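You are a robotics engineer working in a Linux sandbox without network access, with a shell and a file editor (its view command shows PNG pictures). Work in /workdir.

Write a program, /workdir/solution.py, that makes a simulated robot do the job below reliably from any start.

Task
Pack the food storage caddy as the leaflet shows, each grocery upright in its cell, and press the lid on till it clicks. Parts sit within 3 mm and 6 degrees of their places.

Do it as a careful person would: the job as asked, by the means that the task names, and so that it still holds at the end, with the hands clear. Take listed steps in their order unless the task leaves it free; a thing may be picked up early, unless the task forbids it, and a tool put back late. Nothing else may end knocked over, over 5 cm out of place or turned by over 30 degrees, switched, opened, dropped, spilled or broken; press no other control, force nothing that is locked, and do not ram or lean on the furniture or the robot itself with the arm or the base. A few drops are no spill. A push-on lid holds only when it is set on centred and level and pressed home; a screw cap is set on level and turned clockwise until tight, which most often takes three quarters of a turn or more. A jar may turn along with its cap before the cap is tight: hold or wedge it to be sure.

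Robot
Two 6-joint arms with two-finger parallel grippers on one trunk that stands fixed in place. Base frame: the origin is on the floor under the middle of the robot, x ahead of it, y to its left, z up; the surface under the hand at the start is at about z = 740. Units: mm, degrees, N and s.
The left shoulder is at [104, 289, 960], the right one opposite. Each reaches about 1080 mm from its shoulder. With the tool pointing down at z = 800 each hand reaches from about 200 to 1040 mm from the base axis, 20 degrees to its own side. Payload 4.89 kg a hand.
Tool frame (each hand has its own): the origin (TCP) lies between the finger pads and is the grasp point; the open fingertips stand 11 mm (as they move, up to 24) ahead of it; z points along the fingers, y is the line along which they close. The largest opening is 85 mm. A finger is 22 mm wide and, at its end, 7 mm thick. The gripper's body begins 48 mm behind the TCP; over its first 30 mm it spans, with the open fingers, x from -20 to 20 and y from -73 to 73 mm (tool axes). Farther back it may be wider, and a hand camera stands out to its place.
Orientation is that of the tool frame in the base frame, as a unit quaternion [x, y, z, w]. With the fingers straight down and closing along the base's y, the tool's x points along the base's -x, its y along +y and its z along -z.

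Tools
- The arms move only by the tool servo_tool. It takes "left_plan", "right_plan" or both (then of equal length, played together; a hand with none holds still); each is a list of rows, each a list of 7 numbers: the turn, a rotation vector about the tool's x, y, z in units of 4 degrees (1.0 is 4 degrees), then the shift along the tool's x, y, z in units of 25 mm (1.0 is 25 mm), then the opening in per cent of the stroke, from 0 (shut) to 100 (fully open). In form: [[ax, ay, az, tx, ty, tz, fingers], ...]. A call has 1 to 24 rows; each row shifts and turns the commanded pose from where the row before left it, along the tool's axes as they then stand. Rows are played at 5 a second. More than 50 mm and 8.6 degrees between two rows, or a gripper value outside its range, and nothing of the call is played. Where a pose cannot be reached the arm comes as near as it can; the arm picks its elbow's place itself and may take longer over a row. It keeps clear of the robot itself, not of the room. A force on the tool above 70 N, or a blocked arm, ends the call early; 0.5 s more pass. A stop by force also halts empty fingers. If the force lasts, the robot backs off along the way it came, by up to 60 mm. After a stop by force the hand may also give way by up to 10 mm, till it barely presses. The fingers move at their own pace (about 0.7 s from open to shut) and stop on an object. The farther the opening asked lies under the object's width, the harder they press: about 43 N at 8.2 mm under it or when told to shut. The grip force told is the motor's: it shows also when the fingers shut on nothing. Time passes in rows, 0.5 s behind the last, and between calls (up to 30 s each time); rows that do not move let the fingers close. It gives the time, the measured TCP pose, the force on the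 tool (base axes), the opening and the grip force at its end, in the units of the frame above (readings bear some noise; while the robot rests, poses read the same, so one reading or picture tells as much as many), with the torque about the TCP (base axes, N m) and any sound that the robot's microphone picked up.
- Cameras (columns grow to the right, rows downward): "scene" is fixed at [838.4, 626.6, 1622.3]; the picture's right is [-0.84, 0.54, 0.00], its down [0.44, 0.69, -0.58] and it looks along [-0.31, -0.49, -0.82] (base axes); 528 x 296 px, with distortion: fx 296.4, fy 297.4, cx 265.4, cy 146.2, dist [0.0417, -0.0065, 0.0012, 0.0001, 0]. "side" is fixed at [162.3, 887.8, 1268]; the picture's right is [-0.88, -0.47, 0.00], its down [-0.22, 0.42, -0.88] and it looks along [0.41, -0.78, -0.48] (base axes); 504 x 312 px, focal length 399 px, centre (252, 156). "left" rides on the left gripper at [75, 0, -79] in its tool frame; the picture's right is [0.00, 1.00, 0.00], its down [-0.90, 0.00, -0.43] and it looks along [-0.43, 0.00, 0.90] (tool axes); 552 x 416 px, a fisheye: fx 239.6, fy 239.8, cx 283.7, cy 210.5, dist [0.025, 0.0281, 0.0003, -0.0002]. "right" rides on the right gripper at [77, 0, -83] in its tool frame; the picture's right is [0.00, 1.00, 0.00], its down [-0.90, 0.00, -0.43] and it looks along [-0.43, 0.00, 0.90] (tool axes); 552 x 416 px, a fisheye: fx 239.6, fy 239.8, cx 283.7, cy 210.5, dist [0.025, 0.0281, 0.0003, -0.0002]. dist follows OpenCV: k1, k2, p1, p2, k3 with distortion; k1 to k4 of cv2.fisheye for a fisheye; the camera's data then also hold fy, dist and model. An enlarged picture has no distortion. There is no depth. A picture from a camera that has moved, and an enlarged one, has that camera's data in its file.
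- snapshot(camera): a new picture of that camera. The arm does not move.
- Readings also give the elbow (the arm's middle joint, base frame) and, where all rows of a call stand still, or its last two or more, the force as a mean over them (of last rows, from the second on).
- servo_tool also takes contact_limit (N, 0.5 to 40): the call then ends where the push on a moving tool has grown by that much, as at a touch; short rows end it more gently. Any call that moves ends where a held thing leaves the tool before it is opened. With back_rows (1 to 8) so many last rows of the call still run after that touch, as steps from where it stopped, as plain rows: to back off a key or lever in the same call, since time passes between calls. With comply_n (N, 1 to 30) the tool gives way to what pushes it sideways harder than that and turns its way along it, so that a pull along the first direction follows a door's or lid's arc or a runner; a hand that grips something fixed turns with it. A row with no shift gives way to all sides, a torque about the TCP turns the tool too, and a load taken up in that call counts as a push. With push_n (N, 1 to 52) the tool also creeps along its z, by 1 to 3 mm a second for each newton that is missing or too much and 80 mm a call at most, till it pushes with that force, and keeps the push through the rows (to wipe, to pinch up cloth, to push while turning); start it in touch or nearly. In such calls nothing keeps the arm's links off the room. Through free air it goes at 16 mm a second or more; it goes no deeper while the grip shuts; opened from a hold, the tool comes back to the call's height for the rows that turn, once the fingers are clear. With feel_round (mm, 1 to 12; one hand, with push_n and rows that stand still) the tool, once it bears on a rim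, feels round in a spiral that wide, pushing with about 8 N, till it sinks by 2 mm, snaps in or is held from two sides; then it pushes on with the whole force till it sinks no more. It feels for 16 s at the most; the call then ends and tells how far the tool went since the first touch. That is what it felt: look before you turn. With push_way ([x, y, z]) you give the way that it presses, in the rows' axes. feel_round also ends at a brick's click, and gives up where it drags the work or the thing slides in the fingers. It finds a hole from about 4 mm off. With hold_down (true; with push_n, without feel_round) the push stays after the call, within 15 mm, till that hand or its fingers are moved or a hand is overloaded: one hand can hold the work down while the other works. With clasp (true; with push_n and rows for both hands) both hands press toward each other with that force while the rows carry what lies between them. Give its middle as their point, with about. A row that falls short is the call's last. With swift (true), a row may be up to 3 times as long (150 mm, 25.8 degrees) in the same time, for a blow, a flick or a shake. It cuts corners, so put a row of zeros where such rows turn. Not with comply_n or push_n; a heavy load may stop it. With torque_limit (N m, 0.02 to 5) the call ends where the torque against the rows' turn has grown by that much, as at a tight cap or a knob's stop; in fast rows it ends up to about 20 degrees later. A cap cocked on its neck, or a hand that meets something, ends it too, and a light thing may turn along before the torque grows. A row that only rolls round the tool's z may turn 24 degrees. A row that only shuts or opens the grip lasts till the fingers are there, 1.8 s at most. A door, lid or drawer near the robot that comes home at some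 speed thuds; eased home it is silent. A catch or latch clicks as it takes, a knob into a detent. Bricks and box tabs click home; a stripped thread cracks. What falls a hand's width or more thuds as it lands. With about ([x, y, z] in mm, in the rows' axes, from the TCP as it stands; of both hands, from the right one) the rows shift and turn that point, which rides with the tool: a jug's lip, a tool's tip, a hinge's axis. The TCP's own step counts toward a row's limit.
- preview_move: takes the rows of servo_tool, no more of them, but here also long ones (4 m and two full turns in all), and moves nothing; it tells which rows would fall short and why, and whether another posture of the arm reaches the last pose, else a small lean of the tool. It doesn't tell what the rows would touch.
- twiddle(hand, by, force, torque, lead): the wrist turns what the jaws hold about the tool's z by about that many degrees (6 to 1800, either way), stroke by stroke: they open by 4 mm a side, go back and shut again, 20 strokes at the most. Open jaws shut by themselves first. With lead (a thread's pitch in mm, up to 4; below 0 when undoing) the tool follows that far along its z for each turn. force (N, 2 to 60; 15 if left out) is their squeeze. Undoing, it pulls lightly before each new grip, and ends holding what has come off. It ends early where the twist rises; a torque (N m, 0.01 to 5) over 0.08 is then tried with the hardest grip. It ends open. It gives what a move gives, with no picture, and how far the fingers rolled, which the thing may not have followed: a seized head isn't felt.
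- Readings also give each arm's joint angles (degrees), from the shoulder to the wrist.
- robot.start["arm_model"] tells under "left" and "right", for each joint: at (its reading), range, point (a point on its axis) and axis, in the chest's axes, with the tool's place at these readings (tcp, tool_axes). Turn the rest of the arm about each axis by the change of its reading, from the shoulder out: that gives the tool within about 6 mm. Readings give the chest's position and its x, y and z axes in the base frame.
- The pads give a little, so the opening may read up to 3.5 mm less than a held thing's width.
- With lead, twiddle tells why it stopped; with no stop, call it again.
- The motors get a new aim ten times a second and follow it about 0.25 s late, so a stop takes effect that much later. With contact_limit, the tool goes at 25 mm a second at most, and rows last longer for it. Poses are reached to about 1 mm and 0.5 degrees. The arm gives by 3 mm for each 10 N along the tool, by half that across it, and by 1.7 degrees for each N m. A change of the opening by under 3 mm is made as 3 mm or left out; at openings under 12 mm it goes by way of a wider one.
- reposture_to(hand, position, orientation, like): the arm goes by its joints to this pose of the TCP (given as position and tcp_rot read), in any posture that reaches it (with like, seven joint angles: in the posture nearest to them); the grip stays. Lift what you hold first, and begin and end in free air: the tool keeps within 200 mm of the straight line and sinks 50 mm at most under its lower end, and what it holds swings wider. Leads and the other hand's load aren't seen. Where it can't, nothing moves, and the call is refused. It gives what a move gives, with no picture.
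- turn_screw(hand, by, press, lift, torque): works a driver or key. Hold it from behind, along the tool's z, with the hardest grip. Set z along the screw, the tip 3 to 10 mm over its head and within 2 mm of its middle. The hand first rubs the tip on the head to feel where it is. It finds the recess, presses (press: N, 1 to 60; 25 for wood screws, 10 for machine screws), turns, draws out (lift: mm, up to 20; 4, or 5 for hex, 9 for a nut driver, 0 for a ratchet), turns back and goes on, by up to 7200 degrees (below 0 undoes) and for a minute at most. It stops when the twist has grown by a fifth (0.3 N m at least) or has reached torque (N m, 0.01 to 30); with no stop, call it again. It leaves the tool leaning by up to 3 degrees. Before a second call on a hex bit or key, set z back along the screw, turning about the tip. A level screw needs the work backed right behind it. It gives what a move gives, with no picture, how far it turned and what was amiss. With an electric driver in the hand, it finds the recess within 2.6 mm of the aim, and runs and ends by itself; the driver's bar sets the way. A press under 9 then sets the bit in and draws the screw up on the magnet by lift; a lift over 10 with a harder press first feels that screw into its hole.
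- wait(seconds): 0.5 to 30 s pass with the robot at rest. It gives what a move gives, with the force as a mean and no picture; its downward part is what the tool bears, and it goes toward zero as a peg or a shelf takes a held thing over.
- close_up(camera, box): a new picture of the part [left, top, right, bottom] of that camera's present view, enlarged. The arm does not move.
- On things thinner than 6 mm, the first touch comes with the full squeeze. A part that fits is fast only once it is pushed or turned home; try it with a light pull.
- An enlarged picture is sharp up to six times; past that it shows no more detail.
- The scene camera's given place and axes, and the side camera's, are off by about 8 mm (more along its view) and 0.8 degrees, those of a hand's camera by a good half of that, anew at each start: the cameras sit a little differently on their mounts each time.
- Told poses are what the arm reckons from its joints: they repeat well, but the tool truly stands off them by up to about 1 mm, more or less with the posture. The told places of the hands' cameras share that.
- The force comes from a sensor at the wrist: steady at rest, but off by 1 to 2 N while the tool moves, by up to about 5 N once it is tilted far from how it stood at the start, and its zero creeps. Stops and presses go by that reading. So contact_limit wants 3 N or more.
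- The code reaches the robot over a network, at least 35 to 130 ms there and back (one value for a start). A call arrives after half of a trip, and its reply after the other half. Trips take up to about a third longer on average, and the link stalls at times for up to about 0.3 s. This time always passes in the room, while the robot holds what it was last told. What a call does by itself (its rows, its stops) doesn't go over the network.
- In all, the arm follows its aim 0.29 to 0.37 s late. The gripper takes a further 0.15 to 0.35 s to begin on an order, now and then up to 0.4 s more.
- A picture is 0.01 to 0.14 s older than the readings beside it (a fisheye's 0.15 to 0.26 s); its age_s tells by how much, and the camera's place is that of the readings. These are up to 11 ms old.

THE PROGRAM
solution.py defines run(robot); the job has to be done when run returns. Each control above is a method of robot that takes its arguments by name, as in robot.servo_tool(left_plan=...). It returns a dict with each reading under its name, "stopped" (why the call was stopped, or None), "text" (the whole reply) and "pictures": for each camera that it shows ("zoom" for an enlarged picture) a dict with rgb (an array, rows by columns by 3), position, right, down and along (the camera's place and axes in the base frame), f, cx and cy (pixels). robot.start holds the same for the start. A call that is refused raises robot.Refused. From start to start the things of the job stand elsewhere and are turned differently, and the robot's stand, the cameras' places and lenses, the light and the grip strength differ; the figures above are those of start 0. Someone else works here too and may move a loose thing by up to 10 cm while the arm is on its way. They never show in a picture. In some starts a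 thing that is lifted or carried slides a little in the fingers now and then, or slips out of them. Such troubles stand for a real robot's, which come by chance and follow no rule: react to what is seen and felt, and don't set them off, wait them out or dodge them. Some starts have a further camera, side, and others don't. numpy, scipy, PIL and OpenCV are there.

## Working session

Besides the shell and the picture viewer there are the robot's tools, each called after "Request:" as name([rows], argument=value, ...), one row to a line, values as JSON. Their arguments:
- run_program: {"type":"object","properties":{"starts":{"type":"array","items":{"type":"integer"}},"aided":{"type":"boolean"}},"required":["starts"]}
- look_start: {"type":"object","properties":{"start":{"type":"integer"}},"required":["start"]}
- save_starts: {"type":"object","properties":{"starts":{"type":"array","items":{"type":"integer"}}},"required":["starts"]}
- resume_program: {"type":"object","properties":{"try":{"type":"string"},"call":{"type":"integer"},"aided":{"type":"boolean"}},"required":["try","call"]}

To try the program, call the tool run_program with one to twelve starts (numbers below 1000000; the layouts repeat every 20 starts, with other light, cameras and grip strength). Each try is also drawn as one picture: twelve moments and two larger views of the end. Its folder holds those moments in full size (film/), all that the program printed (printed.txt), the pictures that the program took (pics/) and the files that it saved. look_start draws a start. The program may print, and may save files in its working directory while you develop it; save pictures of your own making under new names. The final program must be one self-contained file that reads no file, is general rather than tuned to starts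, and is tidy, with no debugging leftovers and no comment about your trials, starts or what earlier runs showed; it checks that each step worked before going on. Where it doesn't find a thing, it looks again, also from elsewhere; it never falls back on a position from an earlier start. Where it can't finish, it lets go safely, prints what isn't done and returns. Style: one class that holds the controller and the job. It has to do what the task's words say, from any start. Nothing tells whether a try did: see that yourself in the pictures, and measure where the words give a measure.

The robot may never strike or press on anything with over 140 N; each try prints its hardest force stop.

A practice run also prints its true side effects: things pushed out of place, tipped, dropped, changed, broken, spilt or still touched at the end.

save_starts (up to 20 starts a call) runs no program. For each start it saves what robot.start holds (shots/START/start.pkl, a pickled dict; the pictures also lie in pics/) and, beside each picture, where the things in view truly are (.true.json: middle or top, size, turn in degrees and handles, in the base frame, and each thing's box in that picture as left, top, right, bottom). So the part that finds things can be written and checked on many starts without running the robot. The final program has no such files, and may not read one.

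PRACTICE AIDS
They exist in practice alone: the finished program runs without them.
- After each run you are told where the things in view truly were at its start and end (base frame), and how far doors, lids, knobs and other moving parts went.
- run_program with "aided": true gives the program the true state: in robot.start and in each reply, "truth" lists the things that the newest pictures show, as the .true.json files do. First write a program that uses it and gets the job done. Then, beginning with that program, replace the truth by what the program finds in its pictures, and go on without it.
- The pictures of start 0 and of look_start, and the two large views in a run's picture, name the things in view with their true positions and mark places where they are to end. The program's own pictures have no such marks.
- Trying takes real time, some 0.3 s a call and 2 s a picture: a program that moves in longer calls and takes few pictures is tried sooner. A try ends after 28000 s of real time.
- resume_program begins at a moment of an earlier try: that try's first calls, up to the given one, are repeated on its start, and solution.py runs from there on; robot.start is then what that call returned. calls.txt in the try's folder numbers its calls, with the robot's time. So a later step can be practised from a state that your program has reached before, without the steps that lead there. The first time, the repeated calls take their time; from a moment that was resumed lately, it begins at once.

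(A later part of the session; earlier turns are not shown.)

Request:
run_program(starts=[56,57,58,59,60,61,62,63,64,65,66,67], aided=false)

```text
start 56: the program ran to its end; ended at 541 s after 367 calls; force stops 0; side effects: none; picture: runs/028_start56/film.png
truly, at the start (base frame, mm): storage caddy middle [543.0, 1.0, 770.0], turned -82.0 degrees; long partition middle [762.0, 328.0, 780.0], turned -91.0 degrees; short partition middle [727.0, 329.0, 780.0], turned -91.0 degrees; short partition middle [692.0, 329.0, 780.0], turned -91.0 degrees; tomato paste can middle [489.0, -168.0, 783.0], turned -71.0 degrees; tomato paste can middle [627.0, -185.0, 783.0], turned 45.0 degrees; saltine stack middle [719.0, -220.0, 783.0], turned -110.0 degrees; saltine stack middle [714.0, -90.0, 783.0], turned 1.0 degrees; salsa jar middle [823.0, -223.0, 780.0], turned 167.0 degrees; salsa jar middle [377.0, -173.0, 780.0], turned 117.0 degrees; caddy lid middle [431.0, 290.0, 777.0], turned 149.0 degrees; sardine tin middle [512.0, -385.0, 750.0], turned -2.0 degrees; partition block middle [726.0, 329.0, 748.0], turned -91.0 degrees; leaflet middle [894.0, 65.0, 873.0], turned -91.0 degrees; hot sauce bottle middle [637.0, 493.0, 799.0], turned -105.0 degrees; medium sauce bottle middle [555.0, 493.0, 799.0], turned -115.0 degrees
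truly, at the end (base frame, mm): storage caddy middle [543.0, 1.0, 770.0], turned -82.0 degrees; long partition middle [543.0, 2.0, 779.0], turned 98.0 degrees; short partition middle [539.0, 35.0, 779.0], turned -172.0 degrees; short partition middle [548.0, -32.0, 779.0], turned -172.0 degrees; tomato paste can middle [568.0, 72.0, 787.0], turned -63.0 degrees; tomato paste can middle [501.0, 62.0, 787.0], turned 9.0 degrees; saltine stack middle [576.0, 5.0, 787.0], turned -82.0 degrees; saltine stack middle [510.0, -4.0, 787.0], turned 8.0 degrees; salsa jar middle [585.0, -61.0, 784.0], turned 131.0 degrees; salsa jar middle [519.0, -70.0, 784.0], turned 171.0 degrees; caddy lid middle [543.0, 1.0, 828.0], turned 98.0 degrees; mild sauce bottle middle [555.0, 575.0, 799.0], turned -55.0 degrees; price ticket middle [482.0, 575.0, 770.0], turned -90.0 degrees; medium sauce bottle middle [555.0, 493.0, 799.0], turned -115.0 degrees; price ticket middle [482.0, 497.0, 770.0], turned -90.0 degrees; hot sauce bottle middle [555.0, 657.0, 799.0], turned -45.0 degrees
truly, parts that move: yellow mailer left back ear turns from 90 (shut) to 0 (open) degrees: 0 at the start, 0 to 0 on the way, 0 at the end; yellow mailer left outer wall turns from 90 (shut) to 0 (open) degrees: 0 at the start, 0 to 0 on the way, 0 at the end; yellow mailer left wall top turns from 90 (shut) to 0 (open) degrees: 0 at the start, 0 to 0 on the way, 0 at the end; yellow mailer left lid wing turns from 90 (shut) to 0 (open) degrees: 0 at the start, 0 to 0 on the way, 0 at the end; yellow mailer left inner wall turns from 90 (shut) to 0 (open) degrees: 0 at the start, 0 to 0 on the way, 0 at the end
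The caddy is packed and its lid has clicked.

start 57: the program ran to its end; ended at 661 s after 416 calls; force stops 0; side effects: none; picture: runs/028_start57/film.png
truly, at the start (base frame, mm): storage caddy middle [608.0, -22.0, 770.0], turned -10.0 degrees; long partition middle [906.0, 247.0, 780.0], turned -89.0 degrees; short partition middle [871.0, 246.0, 780.0], turned -89.0 degrees; short partition middle [836.0, 245.0, 780.0], turned -89.0 degrees; tomato paste can middle [467.0, -216.0, 783.0], turned 40.0 degrees; tomato paste can middle [579.0, -334.0, 783.0], turned 44.0 degrees; saltine stack middle [803.0, -15.0, 783.0], turned -25.0 degrees; saltine stack middle [790.0, -204.0, 783.0], turned 21.0 degrees; salsa jar middle [673.0, -225.0, 780.0], turned 49.0 degrees; salsa jar middle [875.0, -92.0, 780.0], turned 77.0 degrees; caddy lid middle [647.0, 210.0, 777.0], turned 37.0 degrees; price ticket middle [632.0, 447.0, 770.0], turned -90.0 degrees; medium sauce bottle middle [705.0, 443.0, 799.0], turned -115.0 degrees; price ticket middle [632.0, 525.0, 770.0], turned -90.0 degrees; hot sauce bottle middle [787.0, 443.0, 799.0], turned -105.0 degrees; mild sauce bottle middle [705.0, 525.0, 799.0], turned -55.0 degrees
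truly, at the end (base frame, mm): storage caddy middle [610.0, -21.0, 770.0], turned -10.0 degrees; long partition middle [610.0, -20.0, 779.0], turned 170.0 degrees; short partition middle [643.0, -26.0, 779.0], turned 80.0 degrees; short partition middle [577.0, -15.0, 779.0], turned 80.0 degrees; tomato paste can middle [551.0, 22.0, 787.0], turned -15.0 degrees; tomato paste can middle [540.0, -43.0, 787.0], turned 83.0 degrees; saltine stack middle [616.0, 12.0, 787.0], turned 80.0 degrees; saltine stack middle [605.0, -54.0, 787.0], turned 80.0 degrees; salsa jar middle [671.0, -65.0, 784.0], turned -5.0 degrees; salsa jar middle [682.0, 1.0, 784.0], turned 113.0 degrees; caddy lid middle [610.0, -21.0, 828.0], turned -10.0 degrees; yellow mailer left front ear middle [422.0, -613.0, 741.0], turned to -0.0 degrees (shut 90.0, open 0.0); yellow mailer left wall top middle [514.0, -570.0, 741.0], turned to 0.0 degrees (shut 90.0, open 0.0); yellow mailer left inner wall middle [514.0, -536.0, 741.0], turned to 0.0 degrees (shut 90.0, open 0.0); yellow mailer left outer wall middle [514.0, -605.0, 741.0], turned to 0.0 degrees (shut 90.0, open 0.0); price ticket middle [632.0, 525.0, 770.0], turned -90.0 degrees
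truly, parts that move: yellow mailer left front ear turns from 90 (shut) to 0 (open) degrees: -0 at the start, -0 to -0 on the way, -0 at the end; yellow mailer left wall top turns from 90 (shut) to 0 (open) degrees: 0 at the start, 0 to 0 on the way, 0 at the end; yellow mailer left inner wall turns from 90 (shut) to 0 (open) degrees: 0 at the start, 0 to 0 on the way, 0 at the end; yellow mailer left outer wall turns from 90 (shut) to 0 (open) degrees: 0 at the start, 0 to 0 on the way, 0 at the end; yellow mailer left back ear turns from 90 (shut) to 0 (open) degrees: 0 at the start, 0 to 0 on the way, 0 at the end; yellow mailer left lid wing turns from 90 (shut) to 0 (open) degrees: 0 at the start, 0 to 0 on the way, 0 at the end
Setback: the can slipped out of the fingers.
Looking for the can.
The caddy is packed and its lid has clicked.

start 58: the program ran to its end; ended at 580 s after 376 calls; force stops 0; side effects: none; picture: runs/028_start58/film.png
truly, at the start (base frame, mm): storage caddy middle [678.0, 5.0, 770.0], turned 174.0 degrees; long partition middle [805.0, 283.0, 780.0], turned -96.0 degrees; short partition middle [770.0, 287.0, 780.0], turned -96.0 degrees; short partition middle [735.0, 290.0, 780.0], turned -96.0 degrees; tomato paste can middle [508.0, 48.0, 783.0], turned 114.0 degrees; tomato paste can middle [813.0, -272.0, 783.0], turned 55.0 degrees; saltine stack middle [642.0, -139.0, 783.0], turned 134.0 degrees; saltine stack middle [406.0, -11.0, 783.0], turned 168.0 degrees; salsa jar middle [731.0, -130.0, 780.0], turned -71.0 degrees; salsa jar middle [658.0, -335.0, 780.0], turned -132.0 degrees; caddy lid middle [569.0, 245.0, 777.0], turned 139.0 degrees; medium sauce bottle middle [605.0, 443.0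, 799.0], turned -115.0 degrees; hot sauce bottle middle [687.0, 443.0, 799.0], turned -105.0 degrees; price ticket middle [532.0, 447.0, 770.0], turned -90.0 degrees; mild sauce bottle middle [769.0, 443.0, 799.0], turned -80.0 degrees; mild sauce bottle middle [605.0, 525.0, 799.0], turned -55.0 degrees
truly, at the end (base frame, mm): storage caddy middle [679.0, 5.0, 770.0], turned 174.0 degrees; long partition middle [680.0, 4.0, 779.0], turned 174.0 degrees; short partition middle [713.0, 2.0, 779.0], turned -96.0 degrees; short partition middle [646.0, 8.0, 779.0], turned -96.0 degrees; tomato paste can middle [749.0, 31.0, 787.0], turned 153.0 degrees; tomato paste can middle [744.0, -36.0, 787.0], turned 5.0 degrees; saltine stack middle [676.0, -29.0, 787.0], turned 174.0 degrees; saltine stack middle [683.0, 37.0, 787.0], turned -96.0 degrees; salsa jar middle [610.0, -24.0, 784.0], turned -77.0 degrees; salsa jar middle [616.0, 44.0, 784.0], turned 178.0 degrees; caddy lid middle [679.0, 5.0, 828.0], turned 174.0 degrees; price ticket middle [532.0, 525.0, 770.0], turned -90.0 degrees; price ticket middle [532.0, 603.0, 770.0], turned -90.0 degrees; mild sauce bottle middle [605.0, 525.0, 799.0], turned -55.0 degrees; hot sauce bottle middle [605.0, 607.0, 799.0], turned -45.0 degrees; price ticket middle [532.0, 447.0, 770.0], turned -90.0 degrees
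truly, parts that move: yellow mailer left wall top turns from 90 (shut) to 0 (open) degrees: 0 at the start, 0 to 0 on the way, 0 at the end; yellow mailer left inner wall turns from 90 (shut) to 0 (open) degrees: 0 at the start, 0 to 0 on the way, 0 at the end; yellow mailer left outer wall turns from 90 (shut) to 0 (open) degrees: 0 at the start, 0 to 0 on the way, 0 at the end; yellow mailer left back ear turns from 90 (shut) to 0 (open) degrees: 0 at the start, 0 to 0 on the way, 0 at the end; yellow mailer left front ear turns from 90 (shut) to 0 (open) degrees: -0 at the start, -0 to -0 on the way, -0 at the end; yellow mailer left lid wing turns from 90 (shut) to 0 (open) degrees: 0 at the start, 0 to 0 on the way, 0 at the end
The caddy is packed and its lid has clicked.

start 59: the program ran to its end; ended at 746 s after 464 calls; force stops 0; side effects: none; picture: runs/028_start59/film.png
truly, at the start (base frame, mm): storage caddy middle [645.0, 97.0, 770.0], turned -90.0 degrees; long partition middle [818.0, 365.0, 780.0], turned -96.0 degrees; short partition middle [784.0, 368.0, 780.0], turned -96.0 degrees; short partition middle [749.0, 371.0, 780.0], turned -96.0 degrees; tomato paste can middle [490.0, -42.0, 783.0], turned -46.0 degrees; tomato paste can middle [797.0, -258.0, 783.0], turned -60.0 degrees; saltine stack middle [773.0, -66.0, 783.0], turned -28.0 degrees; saltine stack middle [767.0, 113.0, 783.0], turned 172.0 degrees; salsa jar middle [511.0, -172.0, 780.0], turned -18.0 degrees; salsa jar middle [648.0, -177.0, 780.0], turned 80.0 degrees; caddy lid middle [511.0, 350.0, 777.0], turned -137.0 degrees; price ticket middle [582.0, 547.0, 770.0], turned -90.0 degrees; medium sauce bottle middle [655.0, 543.0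, 799.0], turned -115.0 degrees; sardine tin middle [612.0, -335.0, 750.0], turned -2.0 degrees; partition block middle [782.0, 368.0, 748.0], turned -96.0 degrees; hot sauce bottle middle [737.0, 543.0, 799.0], turned -105.0 degrees
truly, at the end (base frame, mm): storage caddy middle [646.0, 97.0, 770.0], turned -90.0 degrees; long partition middle [647.0, 98.0, 779.0], turned 90.0 degrees; short partition middle [647.0, 64.0, 779.0], turned -180.0 degrees; short partition middle [647.0, 131.0, 779.0], turned -180.0 degrees; tomato paste can middle [680.0, 165.0, 787.0], turned 0.0 degrees; tomato paste can middle [614.0, 164.0, 787.0], turned -105.0 degrees; saltine stack middle [680.0, 97.0, 787.0], turned 0.0 degrees; saltine stack middle [613.0, 97.0, 787.0], turned -180.0 degrees; salsa jar middle [679.0, 30.0, 784.0], turned -58.0 degrees; salsa jar middle [613.0, 30.0, 784.0], turned 125.0 degrees; caddy lid middle [646.0, 97.0, 828.0], turned 90.0 degrees; price ticket middle [582.0, 547.0, 770.0], turned -90.0 degrees; price ticket middle [582.0, 625.0, 770.0], turned -90.0 degrees; yellow mailer left outer wall middle [464.0, -505.0, 741.0], turned to 0.0 degrees (shut 90.0, open 0.0); medium sauce bottle middle [655.0, 543.0, 799.0], turned -115.0 degrees; yellow mailer middle [464.0, -640.0, 741.0], turned -90.0 degrees
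truly, parts that move: yellow mailer left outer wall turns from 90 (shut) to 0 (open) degrees: 0 at the start, 0 to 0 on the way, 0 at the end; yellow mailer left front ear turns from 90 (shut) to 0 (open) degrees: -0 at the start, -0 to -0 on the way, -0 at the end; yellow mailer left wall top turns from 90 (shut) to 0 (open) degrees: 0 at the start, 0 to 0 on the way, 0 at the end; yellow mailer front wall turns from 90 (shut) to 0 (open) degrees: 0 at the start, 0 to 0 on the way, 0 at the end; yellow mailer left lid wing turns from 90 (shut) to 0 (open) degrees: 0 at the start, 0 to 0 on the way, 0 at the end; yellow mailer left inner wall turns from 90 (shut) to 0 (open) degrees: 0 at the start, 0 to 0 on the way, 0 at the end; yellow mailer left back ear turns from 90 (shut) to 0 (open) degrees: 0 at the start, 0 to 0 on the way, 0 at the end
Setback: the saltine stack slipped out of the fingers.
Looking for the saltine stack.
Setback: the jar is not where it was.
Looking for the jar.
The caddy is packed and its lid has clicked.

start 60: the program ran to its end; ended at 728 s after 468 calls; force stops 0; side effects: none; picture: runs/028_start60/film.png
truly, at the start (base frame, mm): storage caddy middle [510.0, 126.0, 770.0], turned -90.0 degrees; long partition middle [741.0, 366.0, 780.0], turned -100.0 degrees; short partition middle [707.0, 372.0, 780.0], turned -100.0 degrees; short partition middle [672.0, 378.0, 780.0], turned -100.0 degrees; tomato paste can middle [374.0, -102.0, 783.0], turned -31.0 degrees; tomato paste can middle [708.0, 162.0, 783.0], turned 86.0 degrees; saltine stack middle [538.0, -113.0, 783.0], turned 111.0 degrees; saltine stack middle [639.0, 64.0, 783.0], turned -75.0 degrees; salsa jar middle [671.0, -156.0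, 780.0], turned -50.0 degrees; salsa jar middle [758.0, -187.0, 780.0], turned 96.0 degrees; caddy lid middle [444.0, 375.0, 777.0], turned 79.0 degrees; partition block middle [705.0, 372.0, 748.0], turned -100.0 degrees; hot sauce bottle middle [637.0, 543.0, 799.0], turned -105.0 degrees; mild sauce bottle middle [719.0, 543.0, 799.0], turned -80.0 degrees; medium sauce bottle middle [555.0, 543.0, 799.0], turned -115.0 degrees; sardine tin middle [512.0, -335.0, 750.0], turned -2.0 degrees
truly, at the end (base frame, mm): storage caddy middle [514.0, 125.0, 770.0], turned -90.0 degrees; long partition middle [514.0, 125.0, 779.0], turned 90.0 degrees; short partition middle [515.0, 92.0, 779.0], turned -180.0 degrees; short partition middle [514.0, 159.0, 779.0], turned -180.0 degrees; tomato paste can middle [480.0, 191.0, 787.0], turned -147.0 degrees; tomato paste can middle [547.0, 192.0, 787.0], turned 132.0 degrees; saltine stack middle [547.0, 125.0, 787.0], turned 90.0 degrees; saltine stack middle [480.0, 124.0, 787.0], turned -90.0 degrees; salsa jar middle [480.0, 57.0, 784.0], turned -4.0 degrees; salsa jar middle [547.0, 57.0, 784.0], turned -128.0 degrees; caddy lid middle [514.0, 125.0, 828.0], turned -89.0 degrees; medium sauce bottle middle [555.0, 543.0, 799.0], turned -115.0 degrees; price ticket middle [482.0, 547.0, 770.0], turned -90.0 degrees; mild sauce bottle middle [555.0, 625.0, 799.0], turned -55.0 degrees; price ticket middle [482.0, 625.0, 770.0], turned -90.0 degrees; hot sauce bottle middle [555.0, 707.0, 799.0], turned -45.0 degrees
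truly, parts that move: yellow mailer left back ear turns from 90 (shut) to 0 (open) degrees: 0 at the start, 0 to 0 on the way, 0 at the end; yellow mailer back wall turns from 90 (shut) to 0 (open) degrees: -0 at the start, -0 to -0 on the way, -0 at the end; yellow mailer left outer wall turns from 90 (shut) to 0 (open) degrees: 0 at the start, 0 to 0 on the way, 0 at the end; yellow mailer left lid wing turns from 90 (shut) to 0 (open) degrees: 0 at the start, 0 to 0 on the way, 0 at the end; yellow mailer left inner wall turns from 90 (shut) to 0 (open) degrees: 0 at the start, 0 to 0 on the way, 0 at the end; yellow mailer left wall top turns from 90 (shut) to 0 (open) degrees: 0 at the start, 0 to 0 on the way, 0 at the end
Setback: the short partition does not go down.
Setback: the can slipped out of the fingers.
Looking for the can.
Setback: the jar does not sit in its place.
The caddy is packed and its lid has clicked.

start 61: the program ran to its end; ended at 581 s after 379 calls; force stops 0; side effects: none; picture: runs/028_start61/film.png
truly, at the start (base frame, mm): storage caddy middle [529.0, 31.0, 770.0], turned -27.0 degrees; long partition middle [775.0, 336.0, 780.0], turned -71.0 degrees; short partition middle [742.0, 325.0, 780.0], turned -71.0 degrees; short partition middle [709.0, 314.0, 780.0], turned -71.0 degrees; tomato paste can middle [782.0, -53.0, 783.0], turned -156.0 degrees; tomato paste can middle [805.0, -177.0, 783.0], turned 112.0 degrees; saltine stack middle [595.0, -171.0, 783.0], turned -94.0 degrees; saltine stack middle [711.0, 91.0, 783.0], turned -174.0 degrees; salsa jar middle [902.0, -237.0, 780.0], turned 114.0 degrees; salsa jar middle [549.0, -250.0, 780.0], turned -13.0 degrees; caddy lid middle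 [476.0, 326.0, 777.0], turned -27.0 degrees; medium sauce bottle middle [605.0, 493.0, 799.0], turned -115.0 degrees; hot sauce bottle middle [687.0, 493.0, 799.0], turned -105.0 degrees; partition block middle [741.0, 325.0, 748.0], turned -71.0 degrees; price ticket middle [532.0, 497.0, 770.0], turned -90.0 degrees; mild sauce bottle middle [769.0, 493.0, 799.0], turned -80.0 degrees
truly, at the end (base frame, mm): storage caddy middle [529.0, 32.0, 770.0], turned -27.0 degrees; long partition middle [529.0, 33.0, 779.0], turned -27.0 degrees; short partition middle [559.0, 17.0, 779.0], turned 63.0 degrees; short partition middle [499.0, 48.0, 779.0], turned 63.0 degrees; tomato paste can middle [484.0, 90.0, 787.0], turned 133.0 degrees; tomato paste can middle [455.0, 32.0, 787.0], turned 130.0 degrees; saltine stack middle [544.0, 62.0, 787.0], turned -27.0 degrees; saltine stack middle [514.0, 3.0, 787.0], turned -117.0 degrees; salsa jar middle [603.0, 31.0, 784.0], turned 132.0 degrees; salsa jar middle [574.0, -28.0, 784.0], turned -81.0 degrees; caddy lid middle [529.0, 32.0, 828.0], turned -27.0 degrees; price ticket middle [532.0, 575.0, 770.0], turned -90.0 degrees; price ticket middle [532.0, 497.0, 770.0], turned -90.0 degrees; mild sauce bottle middle [605.0, 575.0, 799.0], turned -55.0 degrees; price ticket middle [532.0, 653.0, 770.0], turned -90.0 degrees; medium sauce bottle middle [605.0, 493.0, 799.0], turned -115.0 degrees
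truly, parts that move: yellow mailer left outer wall turns from 90 (shut) to 0 (open) degrees: 0 at the start, 0 to 0 on the way, 0 at the end; yellow mailer left wall top turns from 90 (shut) to 0 (open) degrees: 0 at the start, 0 to 0 on the way, 0 at the end; yellow mailer left back ear turns from 90 (shut) to 0 (open) degrees: 0 at the start, 0 to 0 on the way, 0 at the end; yellow mailer left inner wall turns from 90 (shut) to 0 (open) degrees: 0 at the start, 0 to 0 on the way, 0 at the end; yellow mailer left front ear turns from 90 (shut) to 0 (open) degrees: -0 at the start, -0 to -0 on the way, -0 at the end; yellow mailer left lid wing turns from 90 (shut) to 0 (open) degrees: 0 at the start, 0 to 0 on the way, 0 at the end
The caddy is packed and its lid has clicked.

start 62: the program ran to its end; ended at 573 s after 378 calls; force stops 0; side effects: none; picture: runs/028_start62/film.png
truly, at the start (base frame, mm): storage caddy middle [576.0, -38.0, 770.0], turned -172.0 degrees; long partition middle [765.0, 233.0, 780.0], turned -95.0 degrees; short partition middle [730.0, 236.0, 780.0], turned -95.0 degrees; short partition middle [695.0, 239.0, 780.0], turned -95.0 degrees; tomato paste can middle [755.0, -15.0, 783.0], turned -28.0 degrees; tomato paste can middle [743.0, -376.0, 783.0], turned -105.0 degrees; saltine stack middle [670.0, -274.0, 783.0], turned -19.0 degrees; saltine stack middle [546.0, -266.0, 783.0], turned 41.0 degrees; salsa jar middle [743.0, -221.0, 780.0], turned 91.0 degrees; salsa jar middle [444.0, -322.0, 780.0], turned 163.0 degrees; caddy lid middle [437.0, 180.0, 777.0], turned 88.0 degrees; medium sauce bottle middle [605.0, 443.0, 799.0], turned -115.0 degrees; price ticket middle [532.0, 447.0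, 770.0], turned -90.0 degrees; partition block middle [728.0, 236.0, 748.0], turned -95.0 degrees; hot sauce bottle middle [687.0, 443.0, 799.0], turned -105.0 degrees; sardine tin middle [562.0, -435.0, 750.0], turned -2.0 degrees
truly, at the end (base frame, mm): storage caddy middle [578.0, -38.0, 770.0], turned -172.0 degrees; long partition middle [579.0, -38.0, 779.0], turned -172.0 degrees; short partition middle [612.0, -33.0, 779.0], turned 98.0 degrees; short partition middle [545.0, -43.0, 779.0], turned 98.0 degrees; tomato paste can middle [650.0, -61.0, 787.0], turned -65.0 degrees; tomato paste can middle [640.0, 6.0, 787.0], turned -53.0 degrees; saltine stack middle [583.0, -70.0, 787.0], turned -82.0 degrees; saltine stack middle [574.0, -3.0, 787.0], turned -82.0 degrees; salsa jar middle [507.0, -14.0, 784.0], turned 55.0 degrees; salsa jar middle [517.0, -80.0, 784.0], turned -144.0 degrees; caddy lid middle [578.0, -38.0, 828.0], turned 8.0 degrees; price ticket middle [532.0, 525.0, 770.0], turned -90.0 degrees; price ticket middle [532.0, 603.0, 770.0], turned -90.0 degrees; mild sauce bottle middle [605.0, 525.0, 799.0], turned -55.0 degrees; hot sauce bottle middle [605.0, 607.0, 799.0], turned -45.0 degrees; price ticket middle [532.0, 447.0, 770.0], turned -90.0 degrees
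truly, parts that move: yellow mailer left wall top turns from 90 (shut) to 0 (open) degrees: 0 at the start, 0 to 0 on the way, 0 at the end; yellow mailer left inner wall turns from 90 (shut) to 0 (open) degrees: 0 at the start, 0 to 0 on the way, 0 at the end; yellow mailer left outer wall turns from 90 (shut) to 0 (open) degrees: 0 at the start, 0 to 0 on the way, 0 at the end; yellow mailer left back ear turns from 90 (shut) to 0 (open) degrees: 0 at the start, 0 to 0 on the way, 0 at the end; yellow mailer left front ear turns from 90 (shut) to 0 (open) degrees: -0 at the start, -0 to -0 on the way, -0 at the end; yellow mailer left lid wing turns from 90 (shut) to 0 (open) degrees: 0 at the start, 0 to 0 on the way, 0 at the end
The caddy is packed and its lid has clicked.

start 63: the program ran to its end; ended at 565 s after 377 calls; force stops 0; side effects: none; picture: runs/028_start63/film.png
truly, at the start (base frame, mm): storage caddy middle [671.0, 39.0, 770.0], turned -17.0 degrees; long partition middle [796.0, 286.0, 780.0], turned -101.0 degrees; short partition middle [761.0, 293.0, 780.0], turned -101.0 degrees; short partition middle [727.0, 300.0, 780.0], turned -101.0 degrees; tomato paste can middle [621.0, -115.0, 783.0], turned -7.0 degrees; tomato paste can middle [681.0, -315.0, 783.0], turned -29.0 degrees; saltine stack middle [788.0, -327.0, 783.0], turned 165.0 degrees; saltine stack middle [516.0, -177.0, 783.0], turned -167.0 degrees; salsa jar middle [724.0, -133.0, 780.0], turned -73.0 degrees; salsa jar middle [497.0, 18.0, 780.0], turned 49.0 degrees; caddy lid middle [523.0, 304.0, 777.0], turned -31.0 degrees; sardine tin middle [562.0, -385.0, 750.0], turned -2.0 degrees; partition block middle [759.0, 293.0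, 748.0], turned -101.0 degrees; medium sauce bottle middle [605.0, 493.0, 799.0], turned -115.0 degrees; price ticket middle [532.0, 497.0, 770.0], turned -90.0 degrees; hot sauce bottle middle [687.0, 493.0, 799.0], turned -105.0 degrees
truly, at the end (base frame, mm): storage caddy middle [671.0, 39.0, 770.0], turned -17.0 degrees; long partition middle [671.0, 39.0, 779.0], turned 163.0 degrees; short partition middle [639.0, 49.0, 779.0], turned -107.0 degrees; short partition middle [703.0, 30.0, 779.0], turned -107.0 degrees; tomato paste can middle [618.0, 89.0, 787.0], turned -70.0 degrees; tomato paste can middle [599.0, 26.0, 787.0], turned -2.0 degrees; saltine stack middle [681.0, 71.0, 787.0], turned -107.0 degrees; saltine stack middle [661.0, 6.0, 787.0], turned -107.0 degrees; salsa jar middle [725.0, -13.0, 784.0], turned -135.0 degrees; salsa jar middle [745.0, 50.0, 784.0], turned 77.0 degrees; caddy lid middle [671.0, 39.0, 828.0], turned -17.0 degrees; price ticket middle [532.0, 575.0, 770.0], turned -90.0 degrees; price ticket middle [532.0, 497.0, 770.0], turned -90.0 degrees; mild sauce bottle middle [605.0, 575.0, 799.0], turned -55.0 degrees; price ticket middle [532.0, 653.0, 770.0], turned -90.0 degrees; medium sauce bottle middle [605.0, 493.0, 799.0], turned -115.0 degrees
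truly, parts that move: yellow mailer left outer wall turns from 90 (shut) to 0 (open) degrees: 0 at the start, 0 to 0 on the way, 0 at the end; yellow mailer left wall top turns from 90 (shut) to 0 (open) degrees: 0 at the start, 0 to 0 on the way, 0 at the end; yellow mailer left back ear turns from 90 (shut) to 0 (open) degrees: 0 at the start, 0 to 0 on the way, 0 at the end; yellow mailer left inner wall turns from 90 (shut) to 0 (open) degrees: 0 at the start, 0 to 0 on the way, 0 at the end; yellow mailer left front ear turns from 90 (shut) to 0 (open) degrees: -0 at the start, -0 to -0 on the way, -0 at the end; yellow mailer left lid wing turns from 90 (shut) to 0 (open) degrees: 0 at the start, 0 to 0 on the way, 0 at the end
The caddy is packed and its lid has clicked.

start 64: the program ran to its end; ended at 681 s after 418 calls; force stops 0; side effects: none; picture: runs/028_start64/film.png
truly, at the start (base frame, mm): storage caddy middle [634.0, 131.0, 770.0], turned 4.0 degrees; long partition middle [753.0, 330.0, 780.0], turned -96.0 degrees; short partition middle [718.0, 333.0, 780.0], turned -96.0 degrees; short partition middle [684.0, 337.0, 780.0], turned -96.0 degrees; tomato paste can middle [535.0, -156.0, 783.0], turned 5.0 degrees; tomato paste can middle [317.0, -27.0, 783.0], turned -125.0 degrees; saltine stack middle [532.0, -64.0, 783.0], turned 127.0 degrees; saltine stack middle [443.0, -83.0, 783.0], turned -34.0 degrees; salsa jar middle [668.0, -235.0, 780.0], turned 43.0 degrees; salsa jar middle [625.0, -68.0, 780.0], turned 171.0 degrees; caddy lid middle [459.0, 351.0, 777.0], turned -52.0 degrees; hot sauce bottle middle [637.0, 543.0, 799.0], turned -105.0 degrees; medium sauce bottle middle [555.0, 543.0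, 799.0], turned -115.0 degrees; mild sauce bottle middle [719.0, 543.0, 799.0], turned -80.0 degrees; partition block middle [717.0, 334.0, 748.0], turned -96.0 degrees; price ticket middle [482.0, 547.0, 770.0], turned -90.0 degrees
truly, at the end (base frame, mm): storage caddy middle [634.0, 131.0, 770.0], turned 4.0 degrees; long partition middle [634.0, 131.0, 779.0], turned -176.0 degrees; short partition middle [668.0, 133.0, 779.0], turned 94.0 degrees; short partition middle [601.0, 128.0, 779.0], turned 94.0 degrees; tomato paste can middle [566.0, 160.0, 787.0], turned -60.0 degrees; tomato paste can middle [571.0, 95.0, 787.0], turned -76.0 degrees; saltine stack middle [632.0, 165.0, 787.0], turned 4.0 degrees; saltine stack middle [637.0, 98.0, 787.0], turned -86.0 degrees; salsa jar middle [699.0, 170.0, 784.0], turned 91.0 degrees; salsa jar middle [703.0, 103.0, 784.0], turned 130.0 degrees; caddy lid middle [634.0, 131.0, 828.0], turned 4.0 degrees; medium sauce bottle middle [555.0, 543.0, 799.0], turned -115.0 degrees; price ticket middle [482.0, 547.0, 770.0], turned -90.0 degrees; mild sauce bottle middle [555.0, 625.0, 799.0], turned -55.0 degrees; price ticket middle [482.0, 625.0, 770.0], turned -90.0 degrees; hot sauce bottle middle [555.0, 707.0, 799.0], turned -45.0 degrees
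truly, parts that move: yellow mailer left back ear turns from 90 (shut) to 0 (open) degrees: 0 at the start, 0 to 0 on the way, 0 at the end; yellow mailer back wall turns from 90 (shut) to 0 (open) degrees: -0 at the start, -0 to -0 on the way, -0 at the end; yellow mailer left outer wall turns from 90 (shut) to 0 (open) degrees: 0 at the start, 0 to 0 on the way, 0 at the end; yellow mailer left lid wing turns from 90 (shut) to 0 (open) degrees: 0 at the start, 0 to 0 on the way, 0 at the end; yellow mailer left inner wall turns from 90 (shut) to 0 (open) degrees: 0 at the start, 0 to 0 on the way, 0 at the end; yellow mailer left wall top turns from 90 (shut) to 0 (open) degrees: 0 at the start, 0 to 0 on the way, 0 at the end
Setback: the can is not where it was.
Looking for the can.
The caddy is packed and its lid has clicked.

start 65: the program ran to its end; ended at 561 s after 393 calls; force stops 0; side effects: none; picture: runs/028_start65/film.png
truly, at the start (base frame, mm): storage caddy middle [528.0, -1.0, 770.0], turned 95.0 degrees; long partition middle [738.0, 246.0, 780.0], turned -91.0 degrees; short partition middle [703.0, 246.0, 780.0], turned -91.0 degrees; short partition middle [668.0, 247.0, 780.0], turned -91.0 degrees; tomato paste can middle [742.0, -282.0, 783.0], turned 79.0 degrees; tomato paste can middle [638.0, -202.0, 783.0], turned -156.0 degrees; saltine stack middle [396.0, -294.0, 783.0], turned -87.0 degrees; saltine stack middle [787.0, -155.0, 783.0], turned -50.0 degrees; salsa jar middle [739.0, -23.0, 780.0], turned 23.0 degrees; salsa jar middle [553.0, -310.0, 780.0], turned 82.0 degrees; caddy lid middle [500.0, 262.0, 777.0], turned -71.0 degrees; hot sauce bottle middle [687.0, 443.0, 799.0], turned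 -105.0 degrees; medium sauce bottle middle [605.0, 443.0, 799.0], turned -115.0 degrees; mild sauce bottle middle [769.0, 443.0, 799.0], turned -80.0 degrees; partition block middle [702.0, 246.0, 748.0], turned -91.0 degrees; medium sauce bottle middle [687.0, 525.0, 799.0], turned -30.0 degrees
truly, at the end (base frame, mm): storage caddy middle [530.0, 0.0, 770.0], turned 95.0 degrees; long partition middle [531.0, 0.0, 779.0], turned 95.0 degrees; short partition middle [534.0, -34.0, 779.0], turned -175.0 degrees; short partition middle [528.0, 33.0, 779.0], turned -175.0 degrees; tomato paste can middle [571.0, -65.0, 787.0], turned 39.0 degrees; tomato paste can middle [504.0, -70.0, 787.0], turned -106.0 degrees; saltine stack middle [563.0, 3.0, 787.0], turned -85.0 degrees; saltine stack middle [498.0, -3.0, 787.0], turned -85.0 degrees; salsa jar middle [557.0, 69.0, 784.0], turned 73.0 degrees; salsa jar middle [491.0, 63.0, 784.0], turned 42.0 degrees; caddy lid middle [530.0, 0.0, 828.0], turned -85.0 degrees; price ticket middle [532.0, 525.0, 770.0], turned -90.0 degrees; price ticket middle [532.0, 603.0, 770.0], turned -90.0 degrees; mild sauce bottle middle [605.0, 525.0, 799.0], turned -55.0 degrees; hot sauce bottle middle [605.0, 607.0, 799.0], turned -45.0 degrees; price ticket middle [532.0, 447.0, 770.0], turned -90.0 degrees
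truly, parts that move: yellow mailer left wall top turns from 90 (shut) to 0 (open) degrees: 0 at the start, 0 to 0 on the way, 0 at the end; yellow mailer left inner wall turns from 90 (shut) to 0 (open) degrees: 0 at the start, 0 to 0 on the way, 0 at the end; yellow mailer left outer wall turns from 90 (shut) to 0 (open) degrees: 0 at the start, 0 to 0 on the way, 0 at the end; yellow mailer left back ear turns from 90 (shut) to 0 (open) degrees: 0 at the start, 0 to 0 on the way, 0 at the end; yellow mailer left front ear turns from 90 (shut) to 0 (open) degrees: -0 at the start, -0 to -0 on the way, -0 at the end; yellow mailer left lid wing turns from 90 (shut) to 0 (open) degrees: 0 at the start, 0 to 0 on the way, 0 at the end
Setback: the short partition does not go down.
The caddy is packed and its lid has clicked.

start 66: the program ran to its end; ended at 544 s after 376 calls; force stops 0; side effects: none; picture: runs/028_start66/film.png
truly, at the start (base frame, mm): storage caddy middle [800.0, -70.0, 770.0], turned -99.0 degrees; long partition middle [904.0, 227.0, 780.0], turned -89.0 degrees; short partition middle [869.0, 226.0, 780.0], turned -89.0 degrees; short partition middle [834.0, 225.0, 780.0], turned -89.0 degrees; tomato paste can middle [684.0, 111.0, 783.0], turned -156.0 degrees; tomato paste can middle [922.0, -265.0, 783.0], turned -63.0 degrees; saltine stack middle [597.0, -339.0, 783.0], turned -75.0 degrees; saltine stack middle [626.0, 9.0, 783.0], turned 6.0 degrees; salsa jar middle [692.0, -253.0, 780.0], turned 144.0 degrees; salsa jar middle [573.0, -180.0, 780.0], turned 75.0 degrees; caddy lid middle [601.0, 271.0, 777.0], turned -168.0 degrees; medium sauce bottle middle [705.0, 443.0, 799.0], turned -115.0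 degrees; sardine tin middle [662.0, -435.0, 750.0], turned -2.0 degrees; price ticket middle [632.0, 447.0, 770.0], turned -90.0 degrees; hot sauce bottle middle [787.0, 443.0, 799.0], turned -105.0 degrees; mild sauce bottle middle [705.0, 525.0, 799.0], turned -55.0 degrees
truly, at the end (base frame, mm): storage caddy middle [801.0, -70.0, 770.0], turned -99.0 degrees; long partition middle [802.0, -70.0, 779.0], turned -99.0 degrees; short partition middle [797.0, -103.0, 779.0], turned -9.0 degrees; short partition middle [807.0, -37.0, 779.0], turned -9.0 degrees; tomato paste can middle [779.0, 1.0, 787.0], turned 151.0 degrees; tomato paste can middle [845.0, -9.0, 787.0], turned -27.0 degrees; saltine stack middle [834.0, -75.0, 787.0], turned -99.0 degrees; saltine stack middle [768.0, -66.0, 787.0], turned -8.0 degrees; salsa jar middle [758.0, -132.0, 784.0], turned 180.0 degrees; salsa jar middle [824.0, -141.0, 784.0], turned 22.0 degrees; caddy lid middle [801.0, -70.0, 828.0], turned -99.0 degrees; yellow mailer left front ear middle [423.0, -612.0, 741.0], turned to -0.0 degrees (shut 90.0, open 0.0); yellow mailer left wall top middle [514.0, -570.0, 741.0], turned to 0.0 degrees (shut 90.0, open 0.0); yellow mailer left inner wall middle [514.0, -536.0, 741.0], turned to 0.0 degrees (shut 90.0, open 0.0); yellow mailer left outer wall middle [514.0, -605.0, 741.0], turned to 0.0 degrees (shut 90.0, open 0.0); price ticket middle [632.0, 525.0, 770.0], turned -90.0 degrees
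truly, parts that move: yellow mailer left front ear turns from 90 (shut) to 0 (open) degrees: -0 at the start, -0 to -0 on the way, -0 at the end; yellow mailer left wall top turns from 90 (shut) to 0 (open) degrees: 0 at the start, 0 to 0 on the way, 0 at the end; yellow mailer left inner wall turns from 90 (shut) to 0 (open) degrees: 0 at the start, 0 to 0 on the way, 0 at the end; yellow mailer left outer wall turns from 90 (shut) to 0 (open) degrees: 0 at the start, 0 to 0 on the way, 0 at the end; yellow mailer left back ear turns from 90 (shut) to 0 (open) degrees: 0 at the start, 0 to 0 on the way, 0 at the end
The caddy is packed and its lid has clicked.

start 67: the program ran to its end; ended at 692 s after 451 calls; force stops 0; side effects: none; picture: runs/028_start67/film.png
truly, at the start (base frame, mm): storage caddy middle [401.0, -64.0, 770.0], turned -94.0 degrees; long partition middle [728.0, 180.0, 780.0], turned -72.0 degrees; short partition middle [695.0, 169.0, 780.0], turned -72.0 degrees; short partition middle [661.0, 159.0, 780.0], turned -72.0 degrees; tomato paste can middle [696.0, -389.0, 783.0], turned -154.0 degrees; tomato paste can middle [482.0, -363.0, 783.0], turned -73.0 degrees; saltine stack middle [420.0, -249.0, 783.0], turned -7.0 degrees; saltine stack middle [615.0, -127.0, 783.0], turned -108.0 degrees; salsa jar middle [727.0, -133.0, 780.0], turned -165.0 degrees; salsa jar middle [617.0, -24.0, 780.0], turned 50.0 degrees; caddy lid middle [436.0, 209.0, 777.0], turned -98.0 degrees; mild sauce bottle middle [719.0, 393.0, 799.0], turned -80.0 degrees; hot sauce bottle middle [637.0, 393.0, 799.0], turned -105.0 degrees; partition block middle [693.0, 169.0, 748.0], turned -72.0 degrees; medium sauce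 bottle middle [555.0, 393.0, 799.0], turned -115.0 degrees; sardine tin middle [512.0, -485.0, 750.0], turned -2.0 degrees
truly, at the end (base frame, mm): storage caddy middle [405.0, -64.0, 770.0], turned -94.0 degrees; long partition middle [406.0, -64.0, 779.0], turned 86.0 degrees; short partition middle [408.0, -31.0, 779.0], turned -4.0 degrees; short partition middle [403.0, -97.0, 779.0], turned -4.0 degrees; tomato paste can middle [444.0, 0.0, 787.0], turned -113.0 degrees; tomato paste can middle [378.0, 4.0, 787.0], turned -122.0 degrees; saltine stack middle [438.0, -67.0, 787.0], turned -5.0 degrees; saltine stack middle [372.0, -63.0, 787.0], turned 175.0 degrees; salsa jar middle [367.0, -129.0, 784.0], turned -124.0 degrees; salsa jar middle [433.0, -134.0, 784.0], turned 2.0 degrees; caddy lid middle [405.0, -64.0, 828.0], turned -94.0 degrees; hot sauce bottle middle [555.0, 557.0, 799.0], turned -45.0 degrees; price ticket middle [482.0, 553.0, 770.0], turned -90.0 degrees; mild sauce bottle middle [555.0, 475.0, 799.0], turned -55.0 degrees; price ticket middle [482.0, 475.0, 770.0], turned -90.0 degrees; mild sauce bottle middle [637.0, 557.0, 799.0], turned -140.0 degrees
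truly, parts that move: yellow mailer left inner wall turns from 90 (shut) to 0 (open) degrees: 0 at the start, 0 to 0 on the way, 0 at the end; yellow mailer left back ear turns from 90 (shut) to 0 (open) degrees: 0 at the start, 0 to 0 on the way, 0 at the end; yellow mailer left wall top turns from 90 (shut) to 0 (open) degrees: 0 at the start, 0 to 0 on the way, 0 at the end; yellow mailer left outer wall turns from 90 (shut) to 0 (open) degrees: 0 at the start, 0 to 0 on the way, 0 at the end; yellow mailer left lid wing turns from 90 (shut) to 0 (open) degrees: 0 at the start, 0 to 0 on the way, 0 at the end
Setback: the short partition does not go down.
Setback: the short partition does not go down.
Setback: the saltine stack is not where it was.
Looking for the saltine stack.
The caddy is packed and its lid has clicked.
```

```bash
cd /workdir; ls runs/028_start56; cat > dev/chk.py <<'E'
import sys,numpy as np
# line: start | caddy x y yaw | long x y yaw | short x y yaw (2) | can x y (2) | salt x y yaw (2) | jar x y (2) | lid x y yaw
for line in open(sys.argv[1]):
    v=list(map(float,line.split())); 
    if not v: continue
    n=int(v.pop(0)); cx,cy,cyaw=v[:3]; v=v[3:]; out=[]; worst=0; wa=0
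    for name,seats,per,off in [('long',[(0,0)],180,0)]+2*[('short',[(-33.5,0),(33.5,0)],180,90)]+2*[('can',[(-67,-33.5),(-67,33.5)],0,0)]+2*[('salt',[(0,-33.5),(0,33.5)],90,0)]+2*[('jar',[(67,-33.5),(67,33.5)],0,0)]+[('lid',[(0,0)],180,0)]:
        x,y=v[:2]; v=v[2:]; a=0
        if per: a=abs((v.pop(0)-cyaw-off+per/2)%per-per/2)
        p=complex(x-cx,y-cy)*np.exp(-1j*np.radians(cyaw)); e=min((p-complex(*s) for s in seats),key=abs)
        out.append('%s %.1f'%(name,abs(e))+('(%.1f,%.1f)'%(e.real,e.imag) if abs(e)>2 else '')); worst=max(worst,abs(e)); wa=max(wa,a)
    assert not v
    print(n,'worst %.1f mm %.0f deg |'%(worst,wa),' '.join(out))
E
cat > dev/end028.txt <<'E'
56 543 1 -82  543 2 98  539 35 -172 548 -32 -172  568 72 501 62  576 5 -82 510 -4 8  585 -61 519 -70  543 1 98
57 610 -21 -10  610 -20 170  643 -26 80 577 -15 80  551 22 540 -43  616 12 80 605 -54 80  671 -65 682 1  610 -21 -10
58 679 5 174  680 4 174  713 2 -96 646 8 -96  749 31 744 -36  676 -29 174 683 37 -96  610 -24 616 44  679 5 174
59 646 97 -90  647 98 90  647 64 -180 647 131 -180  680 165 614 164  680 97 0 613 97 -180  679 30 613 30  646 97 90
60 514 125 -90  514 125 90  515 92 -180 514 159 -180  480 191 547 192  547 125 90 480 124 -90  480 57 547 57  514 125 -89
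61 529 32 -27  529 33 -27  559 17 63 499 48 63  484 90 455 32  544 62 -27 514 3 -117  603 31 574 -28  529 32 -27
62 578 -38 -172  579 -38 -172  612 -33 98 545 -43 98  650 -61 640 6  583 -70 -82 574 -3 -82  507 -14 517 -80  578 -38 8
63 671 39 -17  671 39 163  639 49 -107 703 30 -107  618 89 599 26  681 71 -107 661 6 -107  725 -13 745 50  671 39 -17
64 634 131 4  634 131 -176  668 133 94 601 128 94  566 160 571 95  632 165 4 637 98 -86  699 170 703 103  634 131 4
65 530 0 95  531 0 95  534 -34 -175 528 33 -175  571 -65 504 -70  563 3 -85 498 -3 -85  557 69 491 63  530 0 -85
66 801 -70 -99  802 -70 -99  797 -103 -9 807 -37 -9  779 1 845 -9  834 -75 -99 768 -66 -8  758 -132 824 -141  801 -70 -99
67 405 -64 -94  406 -64 86  408 -31 -4 403 -97 -4  444 0 378 4  438 -67 -5 372 -63 175  367 -129 433 -134  405 -64 -94
E
python dev/chk.py dev/end028.txt
```

```text
calls.txt
film
film.png
pics
printed.txt
solution.py
56 worst 1.2 mm 0 deg | long 1.0 short 1.1 short 0.4 can 1.2 can 0.8 salt 0.7 salt 0.4 jar 0.6 jar 0.2 lid 0.0
57 worst 2.0 mm 0 deg | long 1.0 short 0.8 short 0.2 can 2.0 can 1.9 salt 0.2 salt 0.8 jar 1.0 jar 0.7 lid 0.0
58 worst 2.9 mm 0 deg | long 1.4 short 0.8 short 0.6 can 0.3 can 2.0 salt 0.8 salt 1.4 jar 2.9(-1.4,2.6) jar 1.3 lid 0.0
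59 worst 1.5 mm 0 deg | long 1.4 short 1.1 short 1.1 can 1.1 can 1.5 salt 0.5 salt 0.5 jar 0.5 jar 0.5 lid 0.0
60 worst 1.1 mm 1 deg | long 0.0 short 1.1 short 0.5 can 1.1 can 0.5 salt 0.5 salt 1.1 jar 1.1 jar 1.1 lid 0.0
61 worst 2.3 mm 0 deg | long 1.0 short 0.3 short 0.8 can 2.3(0.6,-2.3) can 1.1 salt 0.3 salt 0.9 jar 1.0 jar 0.6 lid 0.0
62 worst 1.9 mm 0 deg | long 1.0 short 0.9 short 0.4 can 1.3 can 1.5 salt 1.2 salt 1.9 jar 0.2 jar 0.8 lid 0.0
63 worst 2.1 mm 0 deg | long 0.0 short 0.2 short 0.8 can 2.1(1.7,-1.2) can 1.9 salt 0.2 salt 1.0 jar 0.5 jar 1.5 lid 0.0
64 worst 2.6 mm 0 deg | long 0.0 short 0.7 short 0.8 can 1.2 can 2.6(1.6,2.0) salt 0.7 salt 0.8 jar 1.0 jar 0.8 lid 0.0
65 worst 2.1 mm 0 deg | long 1.0 short 1.2 short 1.0 can 2.1(-1.3,-1.7) can 1.6 salt 0.4 salt 1.4 jar 0.9 jar 0.9 lid 0.0
66 worst 1.2 mm 1 deg | long 1.0 short 1.2 short 0.8 can 0.7 can 0.4 salt 0.3 salt 1.2 jar 1.2 jar 0.6 lid 0.0
67 worst 2.1 mm 1 deg | long 1.0 short 0.8 short 0.5 can 1.0 can 2.1(1.0,1.8) salt 0.8 salt 1.4 jar 0.5 jar 1.1 lid 0.0
```

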